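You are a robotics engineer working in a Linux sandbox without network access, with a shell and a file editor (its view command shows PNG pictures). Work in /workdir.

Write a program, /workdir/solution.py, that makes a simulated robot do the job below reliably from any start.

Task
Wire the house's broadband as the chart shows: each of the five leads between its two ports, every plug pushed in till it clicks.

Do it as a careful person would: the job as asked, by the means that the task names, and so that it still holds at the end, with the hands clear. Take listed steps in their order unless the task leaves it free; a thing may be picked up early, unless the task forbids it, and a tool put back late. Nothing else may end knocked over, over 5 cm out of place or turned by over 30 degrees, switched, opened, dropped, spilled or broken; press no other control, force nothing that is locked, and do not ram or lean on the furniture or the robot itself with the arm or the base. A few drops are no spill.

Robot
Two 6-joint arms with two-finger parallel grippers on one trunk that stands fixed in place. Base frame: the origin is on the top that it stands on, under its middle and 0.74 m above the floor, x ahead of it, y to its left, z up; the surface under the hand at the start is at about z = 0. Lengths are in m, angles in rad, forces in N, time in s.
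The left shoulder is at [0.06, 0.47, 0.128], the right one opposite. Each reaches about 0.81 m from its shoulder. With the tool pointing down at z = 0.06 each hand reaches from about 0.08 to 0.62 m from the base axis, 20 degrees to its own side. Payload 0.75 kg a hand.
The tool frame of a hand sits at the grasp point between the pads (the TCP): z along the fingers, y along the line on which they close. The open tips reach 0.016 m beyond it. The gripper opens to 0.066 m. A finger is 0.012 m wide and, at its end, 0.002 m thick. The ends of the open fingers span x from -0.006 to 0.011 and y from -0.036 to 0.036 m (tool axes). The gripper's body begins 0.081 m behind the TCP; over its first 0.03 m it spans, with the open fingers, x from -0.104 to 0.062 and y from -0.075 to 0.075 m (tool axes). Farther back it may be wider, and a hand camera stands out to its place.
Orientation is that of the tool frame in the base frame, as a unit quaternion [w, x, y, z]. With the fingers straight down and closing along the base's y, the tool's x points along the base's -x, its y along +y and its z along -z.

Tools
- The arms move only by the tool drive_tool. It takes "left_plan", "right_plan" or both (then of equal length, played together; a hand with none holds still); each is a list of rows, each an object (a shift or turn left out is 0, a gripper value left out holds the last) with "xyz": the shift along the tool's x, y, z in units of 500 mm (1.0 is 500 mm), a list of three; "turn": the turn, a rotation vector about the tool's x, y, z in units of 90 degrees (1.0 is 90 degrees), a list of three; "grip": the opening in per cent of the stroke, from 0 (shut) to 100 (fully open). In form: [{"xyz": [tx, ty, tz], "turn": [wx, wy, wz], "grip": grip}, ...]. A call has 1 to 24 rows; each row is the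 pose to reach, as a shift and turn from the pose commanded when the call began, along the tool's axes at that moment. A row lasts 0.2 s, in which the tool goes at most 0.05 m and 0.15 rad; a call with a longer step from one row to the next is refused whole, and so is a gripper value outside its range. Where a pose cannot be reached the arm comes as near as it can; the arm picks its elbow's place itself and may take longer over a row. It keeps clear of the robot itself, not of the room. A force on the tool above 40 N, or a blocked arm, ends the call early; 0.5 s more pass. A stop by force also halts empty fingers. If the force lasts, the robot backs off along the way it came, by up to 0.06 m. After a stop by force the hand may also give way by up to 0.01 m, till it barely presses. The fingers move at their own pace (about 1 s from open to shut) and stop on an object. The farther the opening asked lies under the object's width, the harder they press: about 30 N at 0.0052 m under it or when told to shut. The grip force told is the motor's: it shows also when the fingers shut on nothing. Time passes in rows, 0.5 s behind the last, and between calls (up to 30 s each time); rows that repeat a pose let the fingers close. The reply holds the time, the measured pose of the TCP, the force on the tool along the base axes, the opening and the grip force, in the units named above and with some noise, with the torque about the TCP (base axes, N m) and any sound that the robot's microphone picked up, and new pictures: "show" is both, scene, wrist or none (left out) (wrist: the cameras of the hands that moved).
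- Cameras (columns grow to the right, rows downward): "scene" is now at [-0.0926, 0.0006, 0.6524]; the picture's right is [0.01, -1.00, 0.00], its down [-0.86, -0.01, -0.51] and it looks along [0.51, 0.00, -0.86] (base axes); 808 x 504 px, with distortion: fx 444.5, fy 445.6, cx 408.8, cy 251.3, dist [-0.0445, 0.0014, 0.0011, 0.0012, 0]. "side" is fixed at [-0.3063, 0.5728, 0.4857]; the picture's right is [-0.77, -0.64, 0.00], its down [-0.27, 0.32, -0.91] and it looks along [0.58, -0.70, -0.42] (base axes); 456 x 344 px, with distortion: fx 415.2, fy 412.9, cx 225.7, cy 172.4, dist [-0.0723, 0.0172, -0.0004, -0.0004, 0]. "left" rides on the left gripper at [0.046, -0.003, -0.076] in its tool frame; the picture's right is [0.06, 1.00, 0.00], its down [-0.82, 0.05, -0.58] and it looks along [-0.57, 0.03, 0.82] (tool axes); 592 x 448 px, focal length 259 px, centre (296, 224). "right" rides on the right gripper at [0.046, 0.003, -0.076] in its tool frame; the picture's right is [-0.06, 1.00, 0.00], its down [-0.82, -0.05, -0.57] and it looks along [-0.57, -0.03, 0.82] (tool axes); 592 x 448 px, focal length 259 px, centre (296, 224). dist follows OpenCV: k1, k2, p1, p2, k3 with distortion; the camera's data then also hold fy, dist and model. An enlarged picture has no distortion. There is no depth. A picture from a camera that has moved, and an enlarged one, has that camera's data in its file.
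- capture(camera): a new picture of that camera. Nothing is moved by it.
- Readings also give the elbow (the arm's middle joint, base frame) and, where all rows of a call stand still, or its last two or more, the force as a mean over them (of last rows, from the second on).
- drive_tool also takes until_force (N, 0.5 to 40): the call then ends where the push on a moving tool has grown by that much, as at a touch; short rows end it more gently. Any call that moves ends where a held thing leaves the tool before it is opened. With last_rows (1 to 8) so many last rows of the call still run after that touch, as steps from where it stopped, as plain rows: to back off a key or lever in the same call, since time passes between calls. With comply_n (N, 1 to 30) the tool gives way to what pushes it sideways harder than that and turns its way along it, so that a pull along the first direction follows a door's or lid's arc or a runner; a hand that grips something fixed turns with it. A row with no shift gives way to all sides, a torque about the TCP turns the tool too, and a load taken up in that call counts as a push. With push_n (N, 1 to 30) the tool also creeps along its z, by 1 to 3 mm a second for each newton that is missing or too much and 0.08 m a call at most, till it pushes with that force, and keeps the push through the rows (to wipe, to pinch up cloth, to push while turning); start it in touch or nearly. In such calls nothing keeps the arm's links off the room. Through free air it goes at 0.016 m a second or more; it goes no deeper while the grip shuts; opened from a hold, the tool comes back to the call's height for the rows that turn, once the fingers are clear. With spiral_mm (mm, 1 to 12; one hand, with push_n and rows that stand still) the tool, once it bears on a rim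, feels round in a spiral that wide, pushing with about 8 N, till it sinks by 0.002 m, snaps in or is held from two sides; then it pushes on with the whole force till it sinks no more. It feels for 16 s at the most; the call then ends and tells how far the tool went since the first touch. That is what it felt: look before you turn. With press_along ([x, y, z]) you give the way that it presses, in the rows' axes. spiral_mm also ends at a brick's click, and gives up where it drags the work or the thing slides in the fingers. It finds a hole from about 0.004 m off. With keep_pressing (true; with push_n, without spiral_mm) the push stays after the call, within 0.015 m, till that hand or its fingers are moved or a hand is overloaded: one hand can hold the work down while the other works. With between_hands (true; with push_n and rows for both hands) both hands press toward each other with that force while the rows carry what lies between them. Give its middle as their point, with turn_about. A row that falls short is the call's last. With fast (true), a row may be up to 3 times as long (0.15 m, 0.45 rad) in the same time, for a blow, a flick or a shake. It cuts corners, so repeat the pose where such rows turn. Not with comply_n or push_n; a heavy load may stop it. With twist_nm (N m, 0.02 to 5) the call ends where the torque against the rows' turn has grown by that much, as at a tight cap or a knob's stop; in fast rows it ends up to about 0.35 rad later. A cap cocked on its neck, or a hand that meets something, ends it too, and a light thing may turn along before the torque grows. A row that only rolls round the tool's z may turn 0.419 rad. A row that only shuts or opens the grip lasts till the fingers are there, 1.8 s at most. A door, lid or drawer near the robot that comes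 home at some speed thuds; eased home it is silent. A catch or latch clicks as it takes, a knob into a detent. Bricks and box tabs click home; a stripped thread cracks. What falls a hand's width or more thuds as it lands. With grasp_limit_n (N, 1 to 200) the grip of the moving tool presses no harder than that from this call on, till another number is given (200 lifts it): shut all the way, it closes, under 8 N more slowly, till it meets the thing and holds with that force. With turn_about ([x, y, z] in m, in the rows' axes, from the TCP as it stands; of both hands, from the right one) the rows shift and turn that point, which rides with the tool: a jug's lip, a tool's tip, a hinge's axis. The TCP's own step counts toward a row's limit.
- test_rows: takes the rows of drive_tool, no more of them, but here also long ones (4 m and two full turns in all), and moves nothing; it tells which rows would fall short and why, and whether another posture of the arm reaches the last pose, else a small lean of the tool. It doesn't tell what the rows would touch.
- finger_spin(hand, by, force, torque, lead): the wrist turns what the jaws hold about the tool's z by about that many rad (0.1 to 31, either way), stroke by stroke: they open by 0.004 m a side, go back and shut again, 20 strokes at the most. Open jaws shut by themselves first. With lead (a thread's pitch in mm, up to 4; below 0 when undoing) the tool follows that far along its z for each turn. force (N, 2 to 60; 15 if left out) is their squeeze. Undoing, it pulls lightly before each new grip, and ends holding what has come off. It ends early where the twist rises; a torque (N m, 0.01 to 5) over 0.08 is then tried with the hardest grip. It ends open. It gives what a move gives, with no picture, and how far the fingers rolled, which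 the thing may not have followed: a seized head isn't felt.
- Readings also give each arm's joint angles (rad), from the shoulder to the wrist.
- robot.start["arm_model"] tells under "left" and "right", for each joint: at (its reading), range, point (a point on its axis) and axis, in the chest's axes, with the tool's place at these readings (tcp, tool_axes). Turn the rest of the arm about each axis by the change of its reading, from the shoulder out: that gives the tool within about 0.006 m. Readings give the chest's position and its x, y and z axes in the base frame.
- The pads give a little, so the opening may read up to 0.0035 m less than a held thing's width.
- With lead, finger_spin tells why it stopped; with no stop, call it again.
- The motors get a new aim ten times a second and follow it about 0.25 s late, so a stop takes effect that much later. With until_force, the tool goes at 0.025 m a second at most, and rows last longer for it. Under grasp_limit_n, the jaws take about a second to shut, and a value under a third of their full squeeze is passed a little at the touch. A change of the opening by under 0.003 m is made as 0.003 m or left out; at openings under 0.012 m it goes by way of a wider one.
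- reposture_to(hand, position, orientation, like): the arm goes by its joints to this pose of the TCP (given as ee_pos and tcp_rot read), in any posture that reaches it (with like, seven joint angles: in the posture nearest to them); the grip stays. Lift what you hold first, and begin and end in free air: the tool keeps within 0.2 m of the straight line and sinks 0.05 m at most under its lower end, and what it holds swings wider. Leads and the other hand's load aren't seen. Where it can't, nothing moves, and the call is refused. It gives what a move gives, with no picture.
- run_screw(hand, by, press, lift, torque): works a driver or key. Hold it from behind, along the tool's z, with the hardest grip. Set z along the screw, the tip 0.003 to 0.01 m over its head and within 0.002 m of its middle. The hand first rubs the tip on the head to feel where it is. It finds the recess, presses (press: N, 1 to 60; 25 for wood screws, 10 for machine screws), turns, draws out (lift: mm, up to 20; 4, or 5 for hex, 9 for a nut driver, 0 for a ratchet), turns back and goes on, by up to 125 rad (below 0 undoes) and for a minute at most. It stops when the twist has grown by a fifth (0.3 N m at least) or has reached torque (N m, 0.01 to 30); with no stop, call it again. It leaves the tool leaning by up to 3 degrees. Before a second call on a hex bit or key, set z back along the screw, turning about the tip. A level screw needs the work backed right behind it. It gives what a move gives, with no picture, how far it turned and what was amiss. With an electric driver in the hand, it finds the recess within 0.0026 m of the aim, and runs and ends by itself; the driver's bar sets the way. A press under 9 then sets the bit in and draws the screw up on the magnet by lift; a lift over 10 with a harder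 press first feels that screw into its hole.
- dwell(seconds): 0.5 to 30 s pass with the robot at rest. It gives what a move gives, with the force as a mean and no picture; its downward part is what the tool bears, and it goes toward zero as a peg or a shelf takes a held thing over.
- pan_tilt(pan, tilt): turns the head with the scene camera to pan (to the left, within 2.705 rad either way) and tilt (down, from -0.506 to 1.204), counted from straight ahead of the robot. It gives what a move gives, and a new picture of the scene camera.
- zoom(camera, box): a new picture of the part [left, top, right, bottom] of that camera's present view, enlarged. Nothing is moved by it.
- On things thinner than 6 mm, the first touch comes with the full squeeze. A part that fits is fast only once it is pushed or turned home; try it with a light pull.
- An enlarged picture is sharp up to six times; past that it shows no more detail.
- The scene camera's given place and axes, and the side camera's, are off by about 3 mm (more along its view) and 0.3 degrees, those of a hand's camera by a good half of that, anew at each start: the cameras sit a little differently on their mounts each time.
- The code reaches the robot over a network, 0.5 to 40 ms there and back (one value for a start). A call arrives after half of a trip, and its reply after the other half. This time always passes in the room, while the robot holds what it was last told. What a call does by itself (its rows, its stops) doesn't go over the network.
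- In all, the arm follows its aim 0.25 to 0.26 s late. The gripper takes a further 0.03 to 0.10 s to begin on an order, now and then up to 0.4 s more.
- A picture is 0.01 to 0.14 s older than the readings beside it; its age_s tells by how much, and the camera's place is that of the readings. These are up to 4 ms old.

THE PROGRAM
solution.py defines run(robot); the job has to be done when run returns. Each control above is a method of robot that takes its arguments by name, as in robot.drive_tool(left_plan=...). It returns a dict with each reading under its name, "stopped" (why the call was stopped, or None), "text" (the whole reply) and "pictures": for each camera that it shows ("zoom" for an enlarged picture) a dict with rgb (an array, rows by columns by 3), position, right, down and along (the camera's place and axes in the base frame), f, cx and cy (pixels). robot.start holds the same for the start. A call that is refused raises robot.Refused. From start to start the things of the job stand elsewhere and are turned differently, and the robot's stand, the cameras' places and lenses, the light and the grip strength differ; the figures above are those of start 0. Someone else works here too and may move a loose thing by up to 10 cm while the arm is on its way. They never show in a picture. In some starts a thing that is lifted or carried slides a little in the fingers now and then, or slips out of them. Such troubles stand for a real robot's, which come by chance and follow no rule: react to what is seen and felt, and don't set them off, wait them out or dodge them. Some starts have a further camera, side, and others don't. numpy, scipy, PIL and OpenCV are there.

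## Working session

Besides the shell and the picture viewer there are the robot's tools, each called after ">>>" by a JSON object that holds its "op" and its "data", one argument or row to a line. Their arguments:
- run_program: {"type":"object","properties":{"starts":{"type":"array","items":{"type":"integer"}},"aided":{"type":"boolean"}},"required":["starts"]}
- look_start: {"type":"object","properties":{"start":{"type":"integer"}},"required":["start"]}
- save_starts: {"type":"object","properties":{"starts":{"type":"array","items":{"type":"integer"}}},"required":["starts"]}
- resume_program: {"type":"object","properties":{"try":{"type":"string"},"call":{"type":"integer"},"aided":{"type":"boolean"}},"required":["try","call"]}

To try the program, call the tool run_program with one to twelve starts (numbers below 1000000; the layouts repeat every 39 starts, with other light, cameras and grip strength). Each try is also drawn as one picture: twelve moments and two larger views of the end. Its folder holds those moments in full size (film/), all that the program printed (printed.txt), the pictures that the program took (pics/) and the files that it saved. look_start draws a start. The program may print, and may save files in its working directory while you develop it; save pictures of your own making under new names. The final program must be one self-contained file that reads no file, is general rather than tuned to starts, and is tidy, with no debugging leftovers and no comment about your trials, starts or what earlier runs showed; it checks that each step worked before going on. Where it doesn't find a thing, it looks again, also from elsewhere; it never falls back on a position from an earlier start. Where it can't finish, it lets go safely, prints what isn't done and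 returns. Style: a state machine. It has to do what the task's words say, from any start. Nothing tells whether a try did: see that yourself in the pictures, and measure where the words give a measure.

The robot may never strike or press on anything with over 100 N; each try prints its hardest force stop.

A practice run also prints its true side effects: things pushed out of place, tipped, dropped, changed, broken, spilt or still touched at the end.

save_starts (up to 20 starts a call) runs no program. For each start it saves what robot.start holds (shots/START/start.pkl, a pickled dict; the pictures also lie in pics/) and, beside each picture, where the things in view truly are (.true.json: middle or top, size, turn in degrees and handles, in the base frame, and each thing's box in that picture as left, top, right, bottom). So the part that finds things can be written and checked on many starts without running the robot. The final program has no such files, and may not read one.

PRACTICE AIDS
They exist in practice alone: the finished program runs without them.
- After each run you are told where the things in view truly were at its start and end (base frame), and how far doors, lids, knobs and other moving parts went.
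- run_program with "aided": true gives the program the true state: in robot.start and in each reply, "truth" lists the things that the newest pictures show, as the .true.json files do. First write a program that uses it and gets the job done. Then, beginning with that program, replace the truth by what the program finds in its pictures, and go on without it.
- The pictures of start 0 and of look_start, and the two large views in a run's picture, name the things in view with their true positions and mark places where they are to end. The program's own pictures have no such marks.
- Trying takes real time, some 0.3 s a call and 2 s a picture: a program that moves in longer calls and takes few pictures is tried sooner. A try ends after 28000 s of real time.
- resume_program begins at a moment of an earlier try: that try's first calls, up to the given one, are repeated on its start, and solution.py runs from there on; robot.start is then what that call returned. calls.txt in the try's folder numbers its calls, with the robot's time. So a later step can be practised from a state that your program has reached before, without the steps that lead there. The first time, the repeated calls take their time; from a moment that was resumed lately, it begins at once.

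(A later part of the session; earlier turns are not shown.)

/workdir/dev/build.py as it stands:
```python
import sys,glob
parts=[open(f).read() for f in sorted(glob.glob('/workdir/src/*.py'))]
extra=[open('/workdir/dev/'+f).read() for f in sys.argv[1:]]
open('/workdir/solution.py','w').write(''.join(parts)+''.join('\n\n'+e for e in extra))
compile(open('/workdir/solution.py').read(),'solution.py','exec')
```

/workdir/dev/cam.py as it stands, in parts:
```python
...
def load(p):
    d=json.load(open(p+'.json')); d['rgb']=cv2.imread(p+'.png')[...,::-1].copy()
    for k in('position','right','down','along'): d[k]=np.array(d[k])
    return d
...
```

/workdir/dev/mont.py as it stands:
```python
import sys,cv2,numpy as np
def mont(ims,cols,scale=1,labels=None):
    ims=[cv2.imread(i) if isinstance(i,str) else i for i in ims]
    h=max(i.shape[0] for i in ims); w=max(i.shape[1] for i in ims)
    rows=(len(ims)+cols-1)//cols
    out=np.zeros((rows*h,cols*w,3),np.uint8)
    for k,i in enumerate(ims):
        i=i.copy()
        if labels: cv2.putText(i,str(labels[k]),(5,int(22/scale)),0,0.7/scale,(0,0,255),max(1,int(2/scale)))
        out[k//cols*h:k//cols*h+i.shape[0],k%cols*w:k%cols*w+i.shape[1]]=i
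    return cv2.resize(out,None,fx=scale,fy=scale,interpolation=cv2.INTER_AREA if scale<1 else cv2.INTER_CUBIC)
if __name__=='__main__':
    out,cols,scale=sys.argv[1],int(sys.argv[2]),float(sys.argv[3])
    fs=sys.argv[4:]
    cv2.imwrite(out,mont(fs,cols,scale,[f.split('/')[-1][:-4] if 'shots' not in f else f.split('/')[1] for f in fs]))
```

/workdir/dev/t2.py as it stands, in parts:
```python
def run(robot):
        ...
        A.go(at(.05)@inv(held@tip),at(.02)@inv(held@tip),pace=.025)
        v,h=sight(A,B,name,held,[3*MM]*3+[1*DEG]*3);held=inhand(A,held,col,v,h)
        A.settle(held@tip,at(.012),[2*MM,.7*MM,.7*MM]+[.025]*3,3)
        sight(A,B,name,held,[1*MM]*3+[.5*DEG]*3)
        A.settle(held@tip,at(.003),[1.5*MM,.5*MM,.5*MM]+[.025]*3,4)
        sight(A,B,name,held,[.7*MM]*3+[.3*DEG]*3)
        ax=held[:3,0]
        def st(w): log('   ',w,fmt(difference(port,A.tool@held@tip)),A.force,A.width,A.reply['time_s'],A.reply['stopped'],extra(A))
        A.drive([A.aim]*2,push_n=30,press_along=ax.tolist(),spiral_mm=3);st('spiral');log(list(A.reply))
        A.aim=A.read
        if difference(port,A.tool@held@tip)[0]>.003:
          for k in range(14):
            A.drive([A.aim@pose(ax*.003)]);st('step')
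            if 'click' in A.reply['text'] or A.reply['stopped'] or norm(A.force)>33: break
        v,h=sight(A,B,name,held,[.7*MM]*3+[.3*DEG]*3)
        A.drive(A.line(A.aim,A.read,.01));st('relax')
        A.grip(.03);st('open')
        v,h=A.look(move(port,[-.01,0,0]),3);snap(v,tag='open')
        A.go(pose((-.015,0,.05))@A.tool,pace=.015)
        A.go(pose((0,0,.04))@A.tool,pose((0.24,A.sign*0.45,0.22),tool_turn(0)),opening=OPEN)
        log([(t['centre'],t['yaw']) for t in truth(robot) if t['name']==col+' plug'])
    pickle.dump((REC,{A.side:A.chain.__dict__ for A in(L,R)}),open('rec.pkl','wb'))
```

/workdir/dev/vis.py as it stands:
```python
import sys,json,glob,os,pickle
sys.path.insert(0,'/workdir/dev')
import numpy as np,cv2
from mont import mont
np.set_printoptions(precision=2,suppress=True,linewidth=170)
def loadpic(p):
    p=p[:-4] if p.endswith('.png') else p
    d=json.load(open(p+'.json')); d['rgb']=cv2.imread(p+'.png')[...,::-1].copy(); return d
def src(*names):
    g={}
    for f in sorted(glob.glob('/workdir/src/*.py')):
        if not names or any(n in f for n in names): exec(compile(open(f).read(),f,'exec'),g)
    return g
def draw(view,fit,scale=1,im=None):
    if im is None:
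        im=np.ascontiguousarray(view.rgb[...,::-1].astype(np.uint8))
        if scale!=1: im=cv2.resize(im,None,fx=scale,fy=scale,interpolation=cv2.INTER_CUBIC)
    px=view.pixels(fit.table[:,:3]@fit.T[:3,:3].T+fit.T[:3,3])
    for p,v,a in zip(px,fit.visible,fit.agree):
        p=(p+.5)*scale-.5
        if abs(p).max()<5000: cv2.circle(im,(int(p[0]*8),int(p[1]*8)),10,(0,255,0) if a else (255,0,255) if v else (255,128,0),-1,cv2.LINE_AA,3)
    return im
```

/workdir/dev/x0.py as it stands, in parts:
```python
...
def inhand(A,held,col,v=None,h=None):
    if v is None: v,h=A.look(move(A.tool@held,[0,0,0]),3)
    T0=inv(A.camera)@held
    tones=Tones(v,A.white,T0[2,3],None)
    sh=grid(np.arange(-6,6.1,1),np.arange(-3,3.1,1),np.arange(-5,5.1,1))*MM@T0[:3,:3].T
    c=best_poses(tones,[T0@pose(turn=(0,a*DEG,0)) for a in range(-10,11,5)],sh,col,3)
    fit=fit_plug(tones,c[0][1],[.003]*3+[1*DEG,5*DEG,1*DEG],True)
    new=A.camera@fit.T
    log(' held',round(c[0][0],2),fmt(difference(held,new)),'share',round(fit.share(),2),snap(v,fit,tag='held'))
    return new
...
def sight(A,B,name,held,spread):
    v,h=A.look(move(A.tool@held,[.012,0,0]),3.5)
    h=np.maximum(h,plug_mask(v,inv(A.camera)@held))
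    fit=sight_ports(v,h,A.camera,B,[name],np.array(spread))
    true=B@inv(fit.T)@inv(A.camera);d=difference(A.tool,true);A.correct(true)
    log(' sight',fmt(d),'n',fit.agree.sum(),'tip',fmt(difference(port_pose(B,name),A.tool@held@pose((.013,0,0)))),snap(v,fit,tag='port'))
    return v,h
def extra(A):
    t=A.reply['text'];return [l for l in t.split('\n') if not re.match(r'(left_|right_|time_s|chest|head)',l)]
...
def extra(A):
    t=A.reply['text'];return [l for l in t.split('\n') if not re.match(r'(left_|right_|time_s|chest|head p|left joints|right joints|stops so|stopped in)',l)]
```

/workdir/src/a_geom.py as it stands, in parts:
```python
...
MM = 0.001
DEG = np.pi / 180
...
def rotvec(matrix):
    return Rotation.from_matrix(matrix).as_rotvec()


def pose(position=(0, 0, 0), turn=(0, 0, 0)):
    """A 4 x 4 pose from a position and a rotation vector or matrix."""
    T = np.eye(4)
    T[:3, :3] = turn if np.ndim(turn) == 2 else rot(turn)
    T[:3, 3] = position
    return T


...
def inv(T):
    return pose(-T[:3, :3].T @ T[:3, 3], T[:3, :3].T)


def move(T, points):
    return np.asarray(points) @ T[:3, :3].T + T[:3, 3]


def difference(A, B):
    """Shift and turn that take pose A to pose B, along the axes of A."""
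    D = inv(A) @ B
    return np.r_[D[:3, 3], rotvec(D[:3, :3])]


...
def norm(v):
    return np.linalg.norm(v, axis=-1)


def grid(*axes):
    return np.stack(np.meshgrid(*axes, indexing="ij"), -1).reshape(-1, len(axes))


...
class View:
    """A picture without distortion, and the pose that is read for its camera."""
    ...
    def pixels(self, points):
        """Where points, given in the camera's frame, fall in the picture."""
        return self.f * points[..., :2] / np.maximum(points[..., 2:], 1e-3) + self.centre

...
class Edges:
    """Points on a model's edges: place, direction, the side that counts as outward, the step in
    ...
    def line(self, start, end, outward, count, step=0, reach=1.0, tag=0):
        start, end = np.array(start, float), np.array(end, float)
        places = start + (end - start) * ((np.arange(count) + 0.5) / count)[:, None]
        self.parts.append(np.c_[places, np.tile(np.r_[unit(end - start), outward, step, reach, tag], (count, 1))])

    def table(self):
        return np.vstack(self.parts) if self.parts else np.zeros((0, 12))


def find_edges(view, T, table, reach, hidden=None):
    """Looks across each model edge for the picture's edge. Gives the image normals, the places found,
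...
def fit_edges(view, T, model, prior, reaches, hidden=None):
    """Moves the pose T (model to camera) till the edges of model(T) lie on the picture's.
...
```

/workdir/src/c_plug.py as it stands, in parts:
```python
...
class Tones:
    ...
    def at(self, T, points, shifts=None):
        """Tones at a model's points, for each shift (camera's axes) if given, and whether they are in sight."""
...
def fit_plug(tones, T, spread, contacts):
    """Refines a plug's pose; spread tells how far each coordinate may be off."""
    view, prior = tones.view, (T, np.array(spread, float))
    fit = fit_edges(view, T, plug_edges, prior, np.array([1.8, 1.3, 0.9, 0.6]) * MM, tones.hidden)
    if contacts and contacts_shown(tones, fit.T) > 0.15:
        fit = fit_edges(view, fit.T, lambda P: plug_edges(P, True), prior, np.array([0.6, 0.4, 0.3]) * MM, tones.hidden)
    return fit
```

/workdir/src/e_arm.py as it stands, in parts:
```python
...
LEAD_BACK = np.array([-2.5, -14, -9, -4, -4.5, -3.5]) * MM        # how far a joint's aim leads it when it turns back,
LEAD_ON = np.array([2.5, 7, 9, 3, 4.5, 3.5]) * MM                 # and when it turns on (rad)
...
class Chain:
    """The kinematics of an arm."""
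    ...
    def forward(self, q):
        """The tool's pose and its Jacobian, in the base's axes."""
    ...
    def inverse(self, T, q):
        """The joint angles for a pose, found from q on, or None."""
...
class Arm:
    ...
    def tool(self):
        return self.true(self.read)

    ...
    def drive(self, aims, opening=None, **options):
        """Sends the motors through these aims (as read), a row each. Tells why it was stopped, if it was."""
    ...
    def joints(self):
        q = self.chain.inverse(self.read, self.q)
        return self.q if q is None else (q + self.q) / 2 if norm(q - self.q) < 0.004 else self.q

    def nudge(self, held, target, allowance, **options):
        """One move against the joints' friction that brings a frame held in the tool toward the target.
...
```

```bash
cd /workdir && cat > dev/an4.py <<'E'
from vis import *
globals().update(src())
REC,ch=pickle.load(open(sys.argv[1]+'/rec.pkl','rb'))
C={}
for s in ch: C[s]=Chain.__new__(Chain);C[s].__dict__.update(ch[s])
for i,r in enumerate(REC):
    if not(norm(r['F'])>9 or 'spiral_mm' in r['opt'] or i<14): continue
    c=C[r['side']];q=c.inverse(r['read'],r['q']);a=c.inverse(r['aim'],r['q'])
    J=c.forward(q)[1]
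    print(i,r['side'][0],'lead',((a-q)*1000).round(0),'tau',-J.T@np.r_[r['F'],r['M']],'M',r['M'])
E
cd dev; python3 an4.py ../runs/010_start0
```

```text
0 l lead [ 32.   5.  -9. -18.   4.  27.] tau [-0.04  0.11  1.23 -0.01  0.44 -0.  ] M [0.06 0.12 0.  ]
1 r lead [ 8.  7. -9. -5. 10. 10.] tau [-0.09 -0.05  0.87 -0.05  0.75  0.02] M [-0.01 -0.14  0.02]
2 r lead [ -3.   9.  10.  -4. -18.  -9.] tau [-0.05  0.63  0.53  0.04  0.01 -0.03] M [-0.07  0.05 -0.07]
3 r lead [ 6. -9.  6. -8.  2. 12.] tau [-0.2  -0.05  1.38  0.19  0.93  0.01] M [ 0.09 -0.09  0.05]
4 r lead [  9.   3.  -2.  11.   7. -14.] tau [-0.16  0.56  0.59  0.1  -0.1   0.01] M [-0.13  0.02 -0.07]
5 r lead [  4.  -5.   5.  11.   0. -12.] tau [-0.15  0.13  0.45  0.11  0.04  0.01] M [-0.14 -0.08 -0.06]
6 r lead [  6.  -4.  -1.  15.   7. -17.] tau [-0.14  0.04  0.77  0.22  0.54  0.02] M [0.13 0.01 0.1 ]
7 r lead [ 3. -5.  0.  3.  3. -8.] tau [ 0.3  -0.27 -0.07  0.02  0.2  -0.02] M [0.16 0.11 0.05]
8 r lead [-0.  7.  7.  7. -8. -7.] tau [-0.33  0.56  0.72 -0.01 -0.   -0.06] M [-0.14 -0.01 -0.15]
9 r lead [ 3.  9.  5. 13. -6. -8.] tau [-0.05  0.12 -0.27  0.02 -0.33  0.05] M [-0.13 -0.1   0.  ]
10 r lead [  3.   9.   5.  15.  -9. -11.] tau [ 0.59  1.09  0.64  0.47 -0.48 -0.04] M [ 0.07 -0.07  0.  ]
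11 r lead [ 2.  7.  6. 15. -8. -9.] tau [-0.21  1.08  0.87  0.18 -0.07 -0.04] M [ 0.06 -0.05 -0.01]
12 r lead [-0. -7. -3.  4. -5. -2.] tau [ 0.09 -0.67 -0.8  -0.14  0.1   0.02] M [ 0.1  -0.05  0.09]
13 r lead [  0.   7.  -1.  -6. -13.  10.] tau [ 0.31 -0.15 -1.35 -0.08 -0.85  0.05] M [-0.2   0.02 -0.06]
21 r lead [ 27. -22.  48. -85. -19. 113.] tau [-0.01 -1.06 -0.23 -0.13  0.15 -0.02] M [0.03 0.17 0.  ]
23 r lead [-12.  12. -17.  12.  -3. -24.] tau [-0.61  1.   -2.39 -0.44 -1.3   0.01] M [-0.04 -0.01 -0.01]
24 r lead [-16.  16. -21.   4. -10. -20.] tau [-0.61  1.94 -4.04 -0.68 -2.36 -0.03] M [-0.01 -0.06 -0.04]
25 r lead [-21.  20. -24.  -2. -19. -18.] tau [-0.75  3.53 -5.18 -0.86 -3.44 -0.04] M [-0.11 -0.03 -0.11]
26 r lead [-25.  22. -27.  -8. -25. -18.] tau [-1.28  4.13 -6.27 -1.13 -4.11  0.  ] M [-0.14  0.11 -0.07]
49 l lead [  57.  -13.   57. -131.  -16.  173.] tau [-0.22  1.12  2.3   0.34  0.92 -0.02] M [0.04 0.03 0.04]
52 l lead [-15.  18. -27.   5.   0. -18.] tau [-0.15  2.06 -1.79 -0.28 -1.57 -0.04] M [-0.09 -0.16 -0.01]
53 l lead [-19.  22. -29.  -1.  -8. -20.] tau [-0.81  1.73 -4.4  -0.91 -2.86 -0.02] M [-0.1  -0.12 -0.03]
54 l lead [-20.  22. -30.  -7. -13. -18.] tau [-0.59  1.8  -4.36 -0.88 -2.94 -0.08] M [-0.08 -0.13  0.04]
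55 l lead [-21.  23. -30. -14. -17.  -9.] tau [-0.81  2.43 -5.37 -1.06 -3.74 -0.03] M [-0.05 -0.07  0.  ]
56 l lead [-22.  25. -34. -15. -18.  -6.] tau [-1.06  2.33 -5.13 -1.16 -3.64 -0.06] M [0.02 0.06 0.08]
57 l lead [-26.  27. -34. -21. -31.  -5.] tau [-1.48  3.47 -6.74 -1.53 -4.92 -0.05] M [-0.02  0.08  0.05]
62 l lead [  1.  20.   3. -18. -19.  16.] tau [ 0.22  2.27 -0.34 -0.03 -1.14 -0.07] M [0.17 0.05 0.18]
71 l lead [  3.  12. -20.   3.  -9. -10.] tau [ 1.2  -0.33 -2.97 -0.25 -1.95 -0.02] M [ 0.   -0.05  0.02]
72 l lead [  7.  11. -21.   4.  -7.  -6.] tau [ 1.52 -1.22 -3.71 -0.29 -2.24 -0.01] M [ 0.11 -0.03  0.07]
78 l lead [  61.  -16.   69. -118.  -37.  171.] tau [ 0.27  0.05 -0.15 -0.08 -0.04 -0.15] M [-0.21 -0.09  0.06]
80 l lead [ -9.  11. -18.   2.   0. -14.] tau [-0.51 -0.48 -3.57 -0.81 -2.01 -0.13] M [-0.26 -0.21  0.01]
81 l lead [-14.  14. -21.   0.  -7. -18.] tau [-0.16  0.72 -4.04 -0.79 -2.85 -0.17] M [-0.24 -0.2   0.06]
82 l lead [-19.  17. -25.  -1. -13. -19.] tau [-0.86  1.65 -5.05 -1.16 -3.92 -0.2 ] M [-0.15 -0.13  0.14]
83 l lead [-22.  18. -27.  -6. -20. -19.] tau [-0.37  1.91 -5.78 -1.13 -4.63 -0.2 ] M [-0.12 -0.13  0.16]
84 l lead [-27.  21. -30.  -7. -26. -21.] tau [-0.83  2.85 -7.08 -1.45 -5.92 -0.19] M [-0.05 -0.09  0.19]
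97 l lead [ -2.  17. -28.   4.   6.   3.] tau [ 0.75 -1.43 -3.17 -0.4  -1.78  0.02] M [ 0.01 -0.03 -0.02]
98 l lead [  5.  15. -31.   2.   1.   2.] tau [ 0.9  -1.88 -4.15 -0.6  -2.35 -0.09] M [-0.09 -0.05  0.05]
99 l lead [ 11.  11. -25.   0.  -5.   5.] tau [ 1.83 -2.09 -4.1  -0.35 -2.31 -0.07] M [-0.1  -0.02  0.02]
100 l lead [ 15.  12. -26.   5.  -3.   2.] tau [ 1.75 -1.67 -3.49 -0.34 -2.   -0.11] M [-0.16  0.03  0.04]
101 l lead [ 11.   8. -23.  -2. -11.   2.] tau [ 1.32 -1.83 -3.8  -0.55 -2.33 -0.1 ] M [0.1  0.11 0.17]
102 l lead [ 11.   7. -22.  -1. -10.   2.] tau [ 1.19 -1.6  -3.73 -0.61 -2.32 -0.1 ] M [0.05 0.14 0.14]
103 l lead [ 12.   7. -23.  -1.  -8.  10.] tau [ 1.08 -1.22 -3.4  -0.43 -2.21 -0.06] M [0.08 0.02 0.11]
104 l lead [ 12.   7. -24.   0.  -5.   1.] tau [ 1.11 -1.87 -3.37 -0.46 -1.98 -0.08] M [0.13 0.04 0.17]
105 l lead [ 54. -34.  42. -67. -27. 107.] tau [-0.34 -0.48 -1.77 -0.44 -1.09 -0.05] M [-0.08 -0.03  0.01]
106 l lead [ -3.   7. -12.  -1.   5.  -2.] tau [ 0.2  -0.87 -3.02 -0.5  -1.95 -0.05] M [-0.05 -0.04  0.03]
107 l lead [ -5.   8. -16.   2.   3.  -6.] tau [-0.07 -1.61 -4.22 -0.76 -2.55 -0.04] M [-0.05 -0.09  0.02]
108 l lead [ -9.   8. -16.  -1.  -2. -10.] tau [-0.45 -0.73 -4.68 -0.98 -3.29 -0.14] M [-0.06 -0.08  0.12]
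109 l lead [-14.  11. -21.  -1.  -6. -14.] tau [-0.07 -0.31 -4.58 -0.89 -3.43 -0.18] M [-0.09 -0.06  0.15]
110 l lead [-18.  13. -23.  -3. -12. -22.] tau [-0.8   0.65 -5.39 -1.11 -4.46 -0.15] M [-0.01 -0.1   0.16]
111 l lead [-22.  15. -24.  -7. -21. -24.] tau [-1.15  1.33 -6.52 -1.39 -5.68 -0.21] M [ 0.01 -0.11  0.24]
112 l lead [-26.  16. -25. -11. -29. -27.] tau [-0.85  2.32 -7.01 -1.36 -6.65 -0.26] M [ 0.1  -0.06  0.33]
129 r lead [  40.  -56.   84. -100.  -60.  134.] tau [-0.08 -0.08 -0.02 -0.06  0.07  0.02] M [0.1  0.03 0.06]
131 r lead [ -9.  14. -18.   3.  -0. -11.] tau [-0.27  0.74 -2.5  -0.29 -1.51 -0.01] M [ 0.06 -0.18  0.02]
132 r lead [-13.  19. -24.   2.  -5. -14.] tau [-0.23  2.52 -3.6  -0.37 -2.73 -0.01] M [ 0.05 -0.18  0.01]
133 r lead [-17.  22. -26.  -0. -15. -19.] tau [-0.94  3.73 -5.49 -0.83 -4.31 -0.03] M [-0.03  0.05 -0.04]
134 r lead [-17.  23. -27. -11. -22.  -9.] tau [-1.1   4.3  -5.99 -0.95 -4.84 -0.04] M [-0.02  0.11 -0.05]
```

```bash
cd /workdir && python3 - <<'E'
s=open('dev/x0.py').read()
s=s.replace("sh=grid(np.arange(-6,6.1,1),np.arange(-3,3.1,1),np.arange(-5,5.1,1))*MM@T0[:3,:3].T","sh=grid(np.arange(-2,2.1,1),np.arange(-2,2.1,1),np.arange(-2,2.1,1))*MM@T0[:3,:3].T")
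s=s.replace("for a in range(-10,11,5)],sh,col,3)\n    fit=fit_plug(tones,c[0][1],[.003]*3","for a in range(-3,4,3)],sh,col,3)\n    fit=fit_plug(tones,c[0][1],[.002]*3")
s+='''
KJ=np.array([43,330,330,55,140,9.])
def press_aim(A,held,f,bias=np.zeros(6)):
    q=A.joints();at,J=A.chain.forward(q);here=A.read@held
    J=np.r_[J[:3]+np.cross(J[3:].T,here[:3,3]-A.read[:3,3]).T,J[3:]]
    ax=np.r_[here[:3,0],0,0,0];dq=np.linalg.solve(J,ax)
    lead=J.T@(ax*f)/KJ+np.where(dq>0,LEAD_ON,LEAD_BACK)+bias
    return A.read@inv(at)@A.chain.forward(q+lead)[0],lead
'''
open('dev/x0.py','w').write(s)
s=open('dev/t2.py').read()
a=s.index("        A.drive([A.aim]*2,push_n=30");b=s.index("        v,h=sight(A,B,name,held,[.7*MM]*3+[.3*DEG]*3)\n        A.drive(A.line")
s=s[:a]+'''        A.nudge(held@tip,at(-.002),np.array([1.5*MM,.4*MM,.4*MM]+[.025]*3));st('enter')
        for f in(3,3,3,6,6):
            aim,lead=press_aim(A,held@tip,f);A.drive(A.line(A.aim,aim,.008));st(f)
        if difference(port,A.tool@held@tip)[0]<.004:
            A.drive(A.line(A.aim,A.read,.01))
            A.drive([A.aim]*2,push_n=9,press_along=ax.tolist(),spiral_mm=3);st('spiral');A.aim=A.read
        if difference(port,A.tool@held@tip)[0]>.004:
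          if name=='WAN':
            for k in range(3):
              A.drive([A.aim]*15,push_n=10+10*k,press_along=ax.tolist(),comply_n=2);st('comply')
              if 'snap' in A.reply['text']: break
            A.aim=A.read
          else:
           for f in(9,12,15,18,21,24,27,30):
            aim,lead=press_aim(A,held@tip,f);A.drive(A.line(A.aim,aim,.008));st(f)
            if A.reply['stopped']: A.aim=A.read
            if 'snap' in A.reply['text'] or A.reply['stopped']: break
'''+s[b:]
s=s.replace("A.reply['stopped'],extra(A))","A.reply[A.side+'_wrist_torque'],A.reply['stopped'],extra(A))")
open('dev/t2.py','w').write(s)
E
python3 dev/build.py x0.py t2.py
```

```text
(no output)
```

>>> {"op": "run_program", "data": {
  "starts": [0],
  "aided": true
}}

```text
start 0: the program ran to its end; ended at 230 s after 207 calls; force stops 0; side effects: none; picture: runs/011_start0/film.png
truly, at the start (base frame, m): grey lead middle [0.264, 0.288, 0.003]; grey plug middle [0.388, 0.25, 0.006], turned -123.0 degrees; grey plug middle [0.349, 0.19, 0.006], turned -123.0 degrees; blue lead middle [0.191, -0.079, 0.004]; blue plug middle [0.323, -0.053, 0.006], turned -94.0 degrees; blue plug middle [0.306, -0.123, 0.006], turned -90.0 degrees; green lead middle [0.232, 0.116, 0.003]; green plug middle [0.359, 0.091, 0.006], turned -117.0 degrees; green plug middle [0.326, 0.027, 0.006], turned -117.0 degrees; yellow lead middle [0.129, -0.194, 0.003]; yellow plug middle [0.258, -0.195, 0.006], turned -106.0 degrees; yellow plug middle [0.238, -0.264, 0.006], turned -107.0 degrees; red lead middle [0.246, -0.072, 0.003]; red plug middle [0.37, -0.037, 0.006], turned -91.0 degrees; red plug middle [0.37, -0.109, 0.006], turned -91.0 degrees; wiring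 chart middle [0.642, -0.084, 0.173], turned -90.0 degrees
truly, at the end (base frame, m): grey lead middle [0.336, 0.121, 0.035]; grey plug middle [0.424, 0.185, 0.054], turned -91.0 degrees; grey plug middle [0.424, 0.085, 0.054], turned -93.0 degrees; blue lead middle [0.19, -0.078, 0.004]; blue plug middle [0.322, -0.053, 0.006], turned -94.0 degrees; blue plug middle [0.306, -0.122, 0.006], turned -89.0 degrees; green lead middle [0.224, 0.118, 0.003]; green plug middle [0.34, 0.092, 0.006], turned -125.0 degrees; green plug middle [0.326, 0.027, 0.006], turned -117.0 degrees; yellow lead middle [0.28, -0.291, 0.011]; yellow plug middle [0.31, -0.151, 0.006], turned -33.0 degrees; yellow plug middle [0.416, -0.258, 0.05], turned -57.0 degrees; red lead middle [0.232, -0.073, 0.004]; red plug middle [0.37, -0.037, 0.006], turned -89.0 degrees; red plug middle [0.341, -0.106, 0.007], turned -82.0 degrees
```

```bash
cd /workdir && cut -c1-300 runs/011_start0/log.txt | grep -v "^ down\|^ grip"
```

```text
board [427.66   6.87  54.96] 0.3703063807318392
calib right [-5.25  1.11  0.27] [-0.02  0.65 -0.19]
plug yellow 0.95 [-6.78  2.28  0.42  0.3   0.59  1.06] 1
 held 0.81 [ 0.19 -0.23  0.03 -0.02  0.37  0.18] share 0.99 2
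 sight [-0.68 -0.56  0.36  0.03 -0.11  0.02] n 44 tip [-22.95  -2.97   0.87  -0.39   0.02  -0.02] 3
 held 0.76 [-0.77  0.03  0.79  0.05 -4.87 -0.06] share 0.69 4
 sight [ 0.4   0.26 -0.07  0.02 -0.03 -0.05] n 32 tip [-11.64   0.61  -0.8    0.13  -1.93   0.34] 5
 sight [-0.03  0.36 -0.23  0.06 -0.14 -0.14] n 16 tip [-2.17  0.72  0.73  2.18 -2.76  0.71] 6
    enter [-0.11  0.51  0.49  2.75 -2.66  1.31] [-3.5 -1.7  7.1] 0.0129 26.7 [-0.26, -0.09, -0.09] None []
    3 [ 0.87  0.1   1.34  2.94 -2.54  1.01] [-4.4 -1.4  0.8] 0.0129 27.5 [0.15, -0.02, 0.05] None []
    3 [ 1.3   0.07  1.79  2.69 -2.66  1.07] [-6.1 -1.4 -1.1] 0.0129 28.2 [0.11, -0.07, 0.14] None []
    3 [ 1.3   0.07  1.79  2.69 -2.66  1.07] [-6.4 -1.6 -0.5] 0.0129 29.0 [0.11, -0.04, 0.13] None []
    6 [ 1.27  0.07  1.74  2.69 -2.54  1.07] [-8.7  1.2 -2.3] 0.0129 29.7 [0.17, 0.07, 0.1] None []
    6 [ 1.27  0.07  1.74  2.69 -2.54  1.07] [-8.5 -0.3 -3.4] 0.0129 30.4 [0.16, 0.05, 0.1] None []
    spiral [ 3.17 -0.52  1.8   3.18 -1.43  5.54] [-16.9   2.4   8.5] 0.0129 48.7 [-0.42, 0.17, 0.13] None ['the right tool went since the first touch: [0.0024, -0.0024, 0.0007]']
 sight [-0.1   0.28 -0.14  0.01 -0.07 -0.05] n 5 tip [ 3.18 -0.23  2.02  3.16 -1.51  5.58] 7
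    relax [ 3.18 -0.23  2.02  3.16 -1.51  5.58] [-16.3   3.2   5.8] 0.0129 49.5 [-0.49, 0.16, 0.07] None []
    open [ 11.97 -10.86   3.27   3.87  -1.83   3.51] [-5.3  3.7 -0.2] 0.0309 50.5 [-0.08, 0.13, 0.03] None []
[([0.31, -0.151, 0.006], -34.0), ([0.416, -0.258, 0.05], -57.0)]
calib left [-8.98  2.3   2.61] [-0.15 -0.16 -4.22]
plug grey 0.97 [-8.15 -2.98  2.6   0.06  0.36  0.39] 9
 held 0.97 [-0.05  0.94 -1.17  0.07  3.81  0.47] share 0.89 10
 sight [ 0.93  0.22 -0.08 -0.08  0.17  0.05] n 39 tip [-24.66   3.58  -0.59   0.17   0.4    0.01] 11
 held 0.95 [-0.23 -0.06  1.51  0.04 -4.03 -0.16] share 0.91 12
 sight [-0.23 -0.06  0.05 -0.07 -0.03  0.03] n 31 tip [-12.22  -0.41  -1.     0.28  -0.55   0.34] 13
 sight [ 0.23  0.23  0.03 -0.11 -0.03  0.14] n 22 tip [-3.45 -0.44 -0.14  0.79 -0.36 -0.11] 14
    enter [ 0.99  0.25  0.2   1.28 -1.47  0.13] [-4.2  3.5  0.4] 0.0129 76.8 [0.01, 0.11, 0.04] None []
    3 [ 2.41 -0.08  0.25  0.88 -1.57  0.27] [-3.5  0.   0.9] 0.0129 77.5 [0.13, 0.01, 0.01] None []
    3 [ 2.71 -0.08  0.25  0.74 -1.56  0.35] [-5.5  1.7  0.7] 0.0129 78.2 [0.15, 0.01, 0.05] None []
    3 [ 3.98  0.06 -0.02  0.24 -1.41  0.46] [-4.5  0.7  0.3] 0.0129 79.0 [0.14, 0.03, 0.03] None []
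    6 [ 6.43 -0.2   0.27 -0.39 -1.16  0.64] [-9.6  3.3 -0.4] 0.0129 79.9 [-0.14, 0.09, -0.02] None []
    6 [ 6.73 -0.09  0.26 -0.53 -1.16  0.72] [-11.7   2.1   1.5] 0.0129 80.7 [0.12, 0.08, 0.04] None []
    9 [ 7.79 -0.45  0.19 -0.97 -1.    0.61] [-16.4   2.6   7.5] 0.0129 81.6 [0.2, 0.09, 0.02] None []
    12 [ 9.79 -0.32 -0.01 -1.47 -0.99  0.71] [-18.    2.4   4.3] 0.0129 82.5 [0.23, 0.18, 0.05] None []
    15 [11.46 -0.61  0.04 -1.69 -0.87  0.65] [-18.2  -0.4   1.6] 0.0129 83.5 [0.13, 0.38, 0.02] None ['heard: snap']
 sight [-0.18  0.01 -0.13 -0.06 -0.06  0.15] n 1 tip [11.57 -0.61  0.27 -1.56 -0.93  0.55] 15
    relax [12.07 -0.46  0.17 -1.53 -0.93  0.44] [0.2 1.2 0.3] 0.0129 85.1 [-0.01, -0.08, -0.09] None []
    open [11.61 -0.73 -0.15 -2.   -0.67  0.91] [ 1.3 -1.5  1.5] 0.03 86.0 [0.06, 0.07, 0.05] None []
[([0.424, 0.185, 0.054], -89.0), ([0.384, 0.163, 0.006], -87.0)]
plug grey 0.96 [-8.73  3.19  1.62  0.28  0.57 -0.23] 17
 held 0.88 [ 0.79  1.44 -1.6   0.05  3.89  0.48] share 0.71 18
 sight [-0.44 -0.11  0.16  0.02 -0.07  0.08] n 19 tip [-17.38   8.8   -0.85   0.38   0.39   1.35] 19
 held 0.85 [ 0.89  0.14  1.3   0.02 -3.98  0.15] share 0.74 20
 sight [ 0.08  0.07 -0.03 -0.05  0.05  0.05] n 28 tip [-11.52   0.72  -0.72   0.23  -2.69   0.82] 21
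 sight [-0.06 -0.06  0.03 -0.06 -0.02  0.16] n 24 tip [-6.43 -1.08 -0.68  0.93 -3.92  1.1 ] 22
    enter [-0.97  0.91 -0.03  3.21 -4.77  1.8 ] [-3.3  8.6 -0.6] 0.0129 108.7 [-0.11, 0.02, 0.02] None []
    3 [ 0.33  2.38  0.37  3.31 -4.74  2.3 ] [-4.2  1.5  1.3] 0.0129 110.0 [0.09, 0.01, 0.04] None []
    3 [ 0.31  2.89  0.01  3.18 -4.63  2.39] [-6.   3.  -0.4] 0.0129 110.8 [-0.13, -0.04, -0.12] None []
    3 [ 0.29  3.45 -0.25  3.16 -4.52  2.5 ] [-6.6  3.7 -0.2] 0.0129 111.5 [-0.07, -0.04, -0.12] None []
    6 [ 0.24  4.11 -0.77  3.08 -4.27  2.83] [-10.   -2.5   2. ] 0.0129 112.4 [0.14, 0.02, 0.06] None []
    6 [ 0.33  4.17 -0.77  2.91 -4.27  3.03] [-8.7 -0.2  0.5] 0.0129 113.2 [-0.01, 0.03, -0.07] None []
    spiral [ 9.24  0.2   1.04  2.67 -2.22  0.13] [ 1.9 -0.9 -3.5] 0.0129 130.8 [-0.03, 0.11, -0.01] stopped in row 2 (left hand): it sank and bears again, or is held from two sides; the commanded pose is now the measured one ['the left tool went since the first touch: [0.009, 0.0001, 0.003]']
    comply [ 9.29  0.06  0.43  3.02 -1.03 -0.13] [-12.2   8.2   0.2] 0.0129 134.3 [-0.29, 0.07, 0.11] None []
    comply [14.8  -0.31  0.11  3.39 -0.23 -0.98] [-23.5  10.    3.4] 0.0129 137.9 [0.01, 0.06, 0.33] None ['heard: snap']
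 sight [ 0.17 -0.25 -0.16 -0.08 -0.    0.19] n 0 tip [14.57 -0.58  0.15  3.55 -0.23 -1.11] 23
    relax [14.57 -0.58  0.15  3.55 -0.23 -1.11] [-23.6  10.    3.5] 0.0129 138.7 [0.03, 0.11, 0.3] None []
    open [14.76 -5.7   0.64  2.88 -0.42 -2.22] [-18.2   2.9  -3.4] 0.0297 139.6 [-0.06, 0.03, 0.28] None []
[([0.424, 0.185, 0.055], -89.0), ([0.424, 0.084, 0.054], -90.0)]
plug green 0.53 [-5.91 -3.44 -3.51 -0.65 -2.44 -4.54] 25
 held 0.04 [-2.4   2.77 -2.59  0.    0.35 -0.17] share 0.15 26
 sight [-0.42 -0.38 -0.15 -0.08 -0.06  0.13] n 0 tip [-23.6   12.18   1.67   0.75  -0.64  -0.93] 27
 held 0.03 [ 0.12 -2.1  -1.8   0.   -3.33 -0.03] share 0.15 28
 sight [-0.01 -0.18 -0.01 -0.13 -0.    0.08] n 0 tip [-12.6   -0.51   0.13  -0.4   -0.01  -0.54] 29
 sight [-0.09 -0.14  0.19 -0.03 -0.03  0.12] n 1 tip [-4.64 -0.05  0.16 -0.64  0.33 -0.25] 30
    enter [ 2.3  -0.38 -1.21 -0.67  0.22 -0.14] [-4.   6.4  0.1] 0.0 172.3 [-0.07, -0.01, -0.02] None []
    3 [ 6.61 10.15 -9.08  0.61  0.03 -0.52] [ 3.  -8.3  0.5] 0.0 173.4 [0.08, 0.13, 0.08] None []
    3 [  6.63  14.41 -12.03   1.66  -0.26  -1.43] [ 0.8 -7.8  2.8] 0.0 174.3 [0.09, 0.08, 0.09] None []
    3 [  6.81  19.78 -15.7    2.69  -0.52  -2.22] [ 0.4 -7.9  1.8] 0.0 175.1 [-0.04, 0.06, -0.01] None []
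    6 [  7.48  22.54 -17.46   3.48  -1.19  -3.55] [-1.4 -9.3  3.3] 0.0 176.2 [0.01, 0.15, 0.05] None []
    6 [  7.5   23.06 -17.52   3.73  -1.82  -5.02] [-2.8 -9.1  3.3] 0.0 177.0 [0.0, 0.14, 0.06] None []
    9 [  7.95  24.   -17.85   4.11  -2.48  -6.58] [ -7.4 -10.4   2.4] 0.0 177.9 [0.0, 0.2, 0.07] None []
    12 [  8.35  23.88 -17.71   4.35  -3.1   -8.05] [-10.2 -11.6   3.6] 0.0 178.8 [-0.04, 0.26, 0.04] None []
    15 [  8.71  23.64 -17.51   4.79  -3.79  -9.85] [-12.5  -8.5   1.5] 0.0 179.8 [-0.08, 0.28, 0.07] None []
    18 [  8.97  23.45 -17.59   5.06  -4.59 -11.45] [-0.4  1.3  0. ] 0.0 181.1 [-0.1, 0.02, -0.02] stopped in row 2 (left hand): the arm was blocked (hand on something outside); the commanded pose is now the measured one []
 sight [-0.18  0.05 -0.02 -0.06  0.01  0.13] n 0 tip [  9.13  23.49 -17.46   5.18  -4.6  -11.52] 31
    relax [  9.03  23.49 -17.46   5.18  -4.6  -11.52] [-0.5  0.8  0.1] 0.0 181.9 [-0.09, 0.02, -0.01] None []
    open [  5.59  21.35 -18.19   5.22  -4.24 -12.1 ] [-1.7  0.7 -0.3] 0.0297 183.0 [0.02, -0.07, -0.03] None []
[([0.34, 0.092, 0.006], -125.0), ([0.326, 0.027, 0.006], -117.0)]
plug red 0.76 [-5.27  4.16 -0.08 -0.46 -0.57  1.04] 33
 held 0.04 [ 1.22  1.37 -2.01 -0.    0.14 -0.16] share 0.1 34
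 sight [ 0.03  0.39 -0.05  0.01 -0.09 -0.01] n 0 tip [-16.7   -9.25   9.49   0.52  -0.77  -1.29] 35
 held 0.02 [ 2.26 -1.46  2.5   0.01 -2.45 -0.01] share 0.1 36
 sight [ 0.36  0.35 -0.28  0.03 -0.01 -0.02] n 0 tip [-13.21   0.84  -0.31  -0.18   0.18   0.8 ] 37
 sight [ 0.05  0.14 -0.14  0.03 -0.07 -0.12] n 0 tip [-2.71  0.41  0.07 -0.25 -2.47 -0.07] 38
    enter [ 0.82  1.94 -0.45 -0.33 -3.31  0.25] [-1.3  0.1  1.9] 0.0 211.5 [-0.11, 0.09, -0.11] None []
    3 [10.39 -9.97  3.12 -0.31 -3.77 -1.28] [ 0.9  1.2 -1.9] 0.0 212.7 [-0.09, 0.05, -0.09] None []
    3 [ 18.96 -23.26   6.05  -0.19  -4.01  -2.67] [ 0.6  1.3 -1.9] 0.0 213.6 [-0.16, 0.07, -0.02] None []
    3 [ 21.27 -25.2    6.97   0.42  -3.79  -2.75] [-8.4  3.1 -2.1] 0.0 214.8 [-0.05, 0.19, 0.0] None []
    6 [ 21.31 -25.23   6.67   0.61  -3.29  -2.58] [-11.8   3.9  -0.6] 0.0 215.7 [-0.13, 0.18, 0.05] None []
    6 [ 21.32 -25.05   6.54   0.89  -2.92  -2.27] [-11.4   3.2  -1.8] 0.0 216.4 [-0.1, 0.15, 0.06] None []
    9 [ 21.28 -25.03   6.38   0.91  -2.46  -1.91] [-15.6   3.9  -2.3] 0.0 217.2 [-0.04, 0.18, 0.06] None []
    12 [ 21.17 -24.71   6.06   0.97  -2.24  -1.18] [-17.1   5.7  -2.7] 0.0 217.9 [-0.18, 0.34, 0.05] None []
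    15 [ 21.12 -24.49   6.01   1.08  -1.99  -0.68] [-16.9   7.8  -2.9] 0.0 218.7 [-0.14, 0.32, 0.05] None []
    18 [ 21.13 -24.36   5.82   1.19  -1.66  -0.18] [-22.8   6.7  -2.6] 0.0 219.4 [0.0, 0.25, 0.11] None []
    21 [ 21.17 -24.2    5.79   1.19  -1.41   0.29] [-24.9   6.9  -3.9] 0.0 220.1 [0.08, 0.22, 0.12] None []
    24 [ 21.22 -24.14   5.67   1.19  -1.19   0.77] [-28.3   6.9  -2.3] 0.0 220.9 [0.02, 0.25, 0.13] None []
    27 [ 21.24 -23.87   5.48   1.08  -0.84   1.69] [-28.8   9.1  -1.4] 0.0 221.6 [-0.09, 0.44, 0.08] None []
    30 [ 21.29 -23.6    5.47   1.02  -0.62   2.39] [-31.4   8.7  -3.6] 0.0 222.4 [0.04, 0.39, 0.14] None []
 sight [-0.33 -0.66 -0.1   0.07 -0.07 -0.  ] n 36 tip [ 21.6  -24.3    5.74   0.96  -0.7    2.35] 39
    relax [ 21.31 -25.56   6.92   1.65  -0.55   1.93] [ 0.4  4.  -4.4] 0.0 224.0 [0.1, -0.05, 0.06] None []
    open [ 21.   -24.86   6.81   1.85  -0.55   1.63] [0.3 0.4 0.8] 0.03 225.9 [-0.06, 0.1, -0.07] None []
[([0.37, -0.037, 0.006], -89.0), ([0.341, -0.106, 0.007], -82.0)]
```

```bash
cd /workdir && python3 - <<'E'
import sys;sys.path.insert(0,'dev')
from vis import *
ims=[]
for s in (0,5):
  for side in('left','right'):
    im=cv2.imread(f'shots/{s}/pics/000_{side}.png') if os.path.exists(f'shots/{s}/pics/000_{side}.png') else cv2.imread(glob.glob(f'shots/{s}/pics/*{side}.png')[0])
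    ims.append(cv2.resize(im[130:270,150:450],None,fx=2.7,fy=2.7,interpolation=cv2.INTER_CUBIC))
a=np.vstack([np.hstack(ims[:2]),np.hstack(ims[2:])])
b=[cv2.imread(f) for f in sorted(glob.glob('runs/011_start0/s*held.jpg'))[:4]]
b=np.hstack([cv2.resize(x[100:400,140:440],(405,405),interpolation=cv2.INTER_CUBIC) for x in b])
cv2.imwrite('dev/v/a.png',np.vstack([a,b]));print(a.shape,b.shape)
E
```

```text
(756, 1620, 3) (405, 1620, 3)
```

View /workdir/dev/v/a.png

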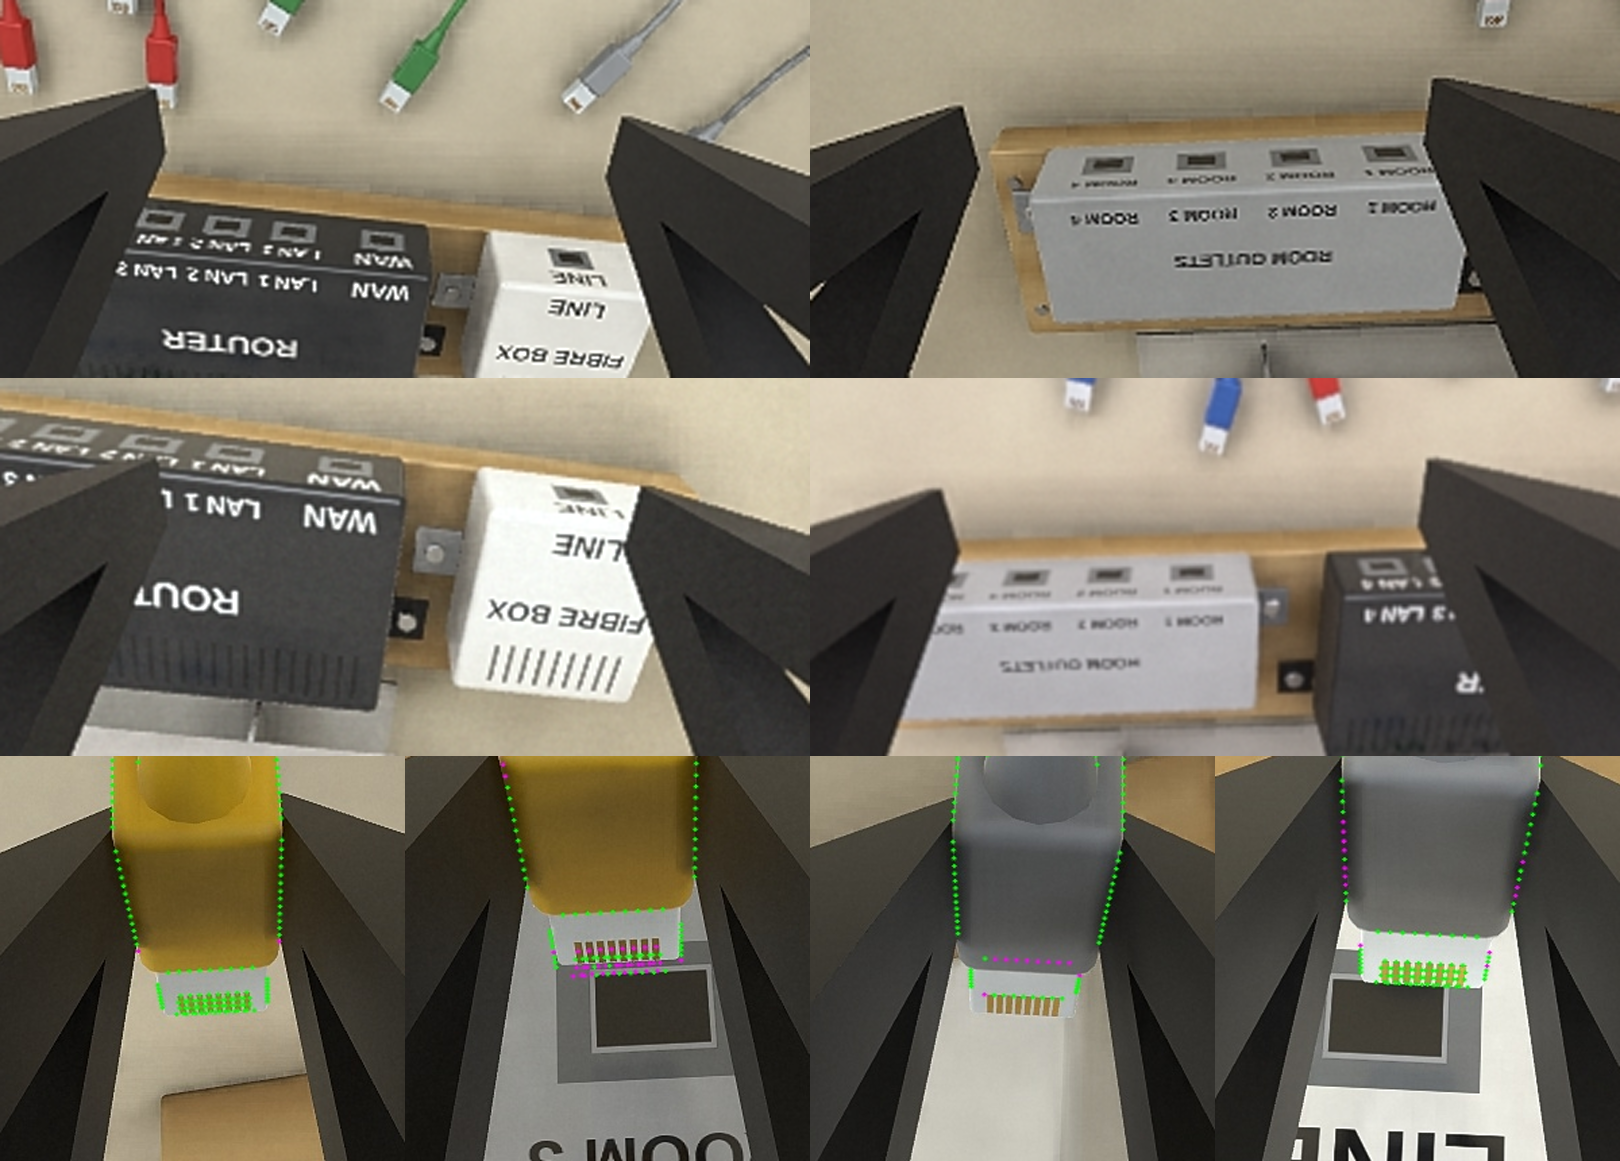

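```bash
cd /workdir && cat > dev/fing.py <<'E'
from vis import *
from scipy.optimize import least_squares
globals().update(src())
V=[]
for s in range(27):
    st=pickle.load(open(f'/workdir/shots/{s}/start.pkl','rb'))
    for side in('left','right'):
        v=View(st['pictures'][side]);w,x,y,z=st[side+'_tcp_rot']
        cam=inv(pose(st[side+'_ee_pos'],Rotation.from_quat([x,y,z,w]).as_matrix()))@v.T
        V.append((v,cam,st[side+'_gripper_width'],side))
for side in('left','right'):
    c=np.array([np.r_[x[1][:3,3]*1000,rotvec(x[1][:3,:3])/DEG] for x in V if x[3]==side]);print(side,c.mean(0),c.std(0))
def model(p,width):
    xa,xb,dy,sl,ry=p;e=Edges();w=width/2/MM+dy
    for s in(-1,1):
        m=np.array([1,s,1])*MM
        e.line(m*[xa-1,w,16],m*[xb+1,w,16],(0,-s,0),10,1,tag=0)
        e.line(m*[xb-2*sl,w,14],m*[xb-22*sl,w,-6],(-1,0,0),12,1,tag=1)
        e.line(m*[xa+.1*2,w+2+2*ry,14],m*[xa+.1*16,w+2+16*ry,0],(1,0,0),12,1,tag=2)
    return e.table()
p=np.array([8.5,-1.5,0,.186,.6])
for it,reach in enumerate((5,4,3,3,3)):
    obs=[]
    for v,cam,w,side in V:
        t=model(p,w);T=inv(cam)
        if it>=2: T=fit_edges(v,T,lambda _:t,(T,[.003]*3+[.003]*3),np.array([4,3,2,1.5])*MM).T
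        n,f,vis,seen=find_edges(v,T,t,(reach if it<2 else 1)*MM);obs.append((n,f,seen,T))
    def res(p,own=False): return np.concatenate([(((f-v.pixels(move(T if own else inv(cam),model(p,w)[:,:3])))*n).sum(1))[seen] for (v,cam,w,_),(n,f,seen,T) in zip(V,obs)])
    p=least_squares(res,p,loss='soft_l1',f_scale=3).x;print(p,np.median(abs(res(p))),np.median(abs(res(p,True))))
off=np.array([difference(np.eye(4),inv(o[3])@inv(x[1])) for o,x in zip(obs,V)])*1000
print(off.mean(0),off.std(0));print(off[:14,:3])
p2=least_squares(lambda p:res(p,True),p,loss='soft_l1',f_scale=.5).x;print(p2,np.median(abs(res(p2,True))))
ims=[]
for v,cam,w,side in V[:4]:
    t=model(p2,w);T=inv(cam);fit=fit_edges(v,T,lambda _:t,(T,[.003]*3+[.003]*3),np.array([4,3,2,1.5,1])*MM)
    ims.append(draw(v,fit,2.5)[300:700,350:1150])
cv2.imwrite('v/a.png',np.vstack([np.hstack(ims[:2]),np.hstack(ims[2:])]))
E
cd dev && python3 fing.py
```

```text
left [ 46.85  -2.99 -76.47 -28.07 -26.4   83.6 ] [0.16 0.14 0.18 0.07 0.06 0.06]
right [ 46.69   3.66 -77.34 -26.85 -28.51  90.23] [0.22 0.18 0.14 0.08 0.06 0.06]
[ 8.53 -1.76  0.15  0.18  0.77] 2.987299584651578 2.987299584651578
[ 8.53 -1.84  0.16  0.18  0.83] 2.8875472076684696 2.8875472076684696
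[ 8.85 -1.63  0.17  0.17  0.69] 2.9038649374180716 0.26376880111430456
[ 8.84 -1.59  0.16  0.17  0.69] 2.9287189078580997 0.1854854247443933
[ 8.85 -1.58  0.16  0.17  0.69] 2.93682873349292 0.18007479024084247
[-0.04 -0.48  0.21 -0.    0.06  0.03] [1.6  1.2  1.91 0.17 0.02 0.29]
[[ 1.33  0.71 -1.29]
 [-0.11  0.01 -0.55]
 [ 2.27  0.67  0.1 ]
 [-2.54 -2.61  3.  ]
 [ 0.02  1.16  1.49]
 [-2.49 -0.17 -0.21]
 [-3.48 -1.3   2.35]
 [ 0.75 -1.35  4.56]
 [ 2.02  0.49  2.39]
 [-0.57 -0.01  1.29]
 [-1.38 -0.37  1.4 ]
 [-1.51  1.61  2.72]
 [ 1.56  0.03  0.07]
 [-2.   -0.48  2.09]]
[ 8.52 -1.44  0.14  0.17  0.8 ] 0.14153922270748254
```

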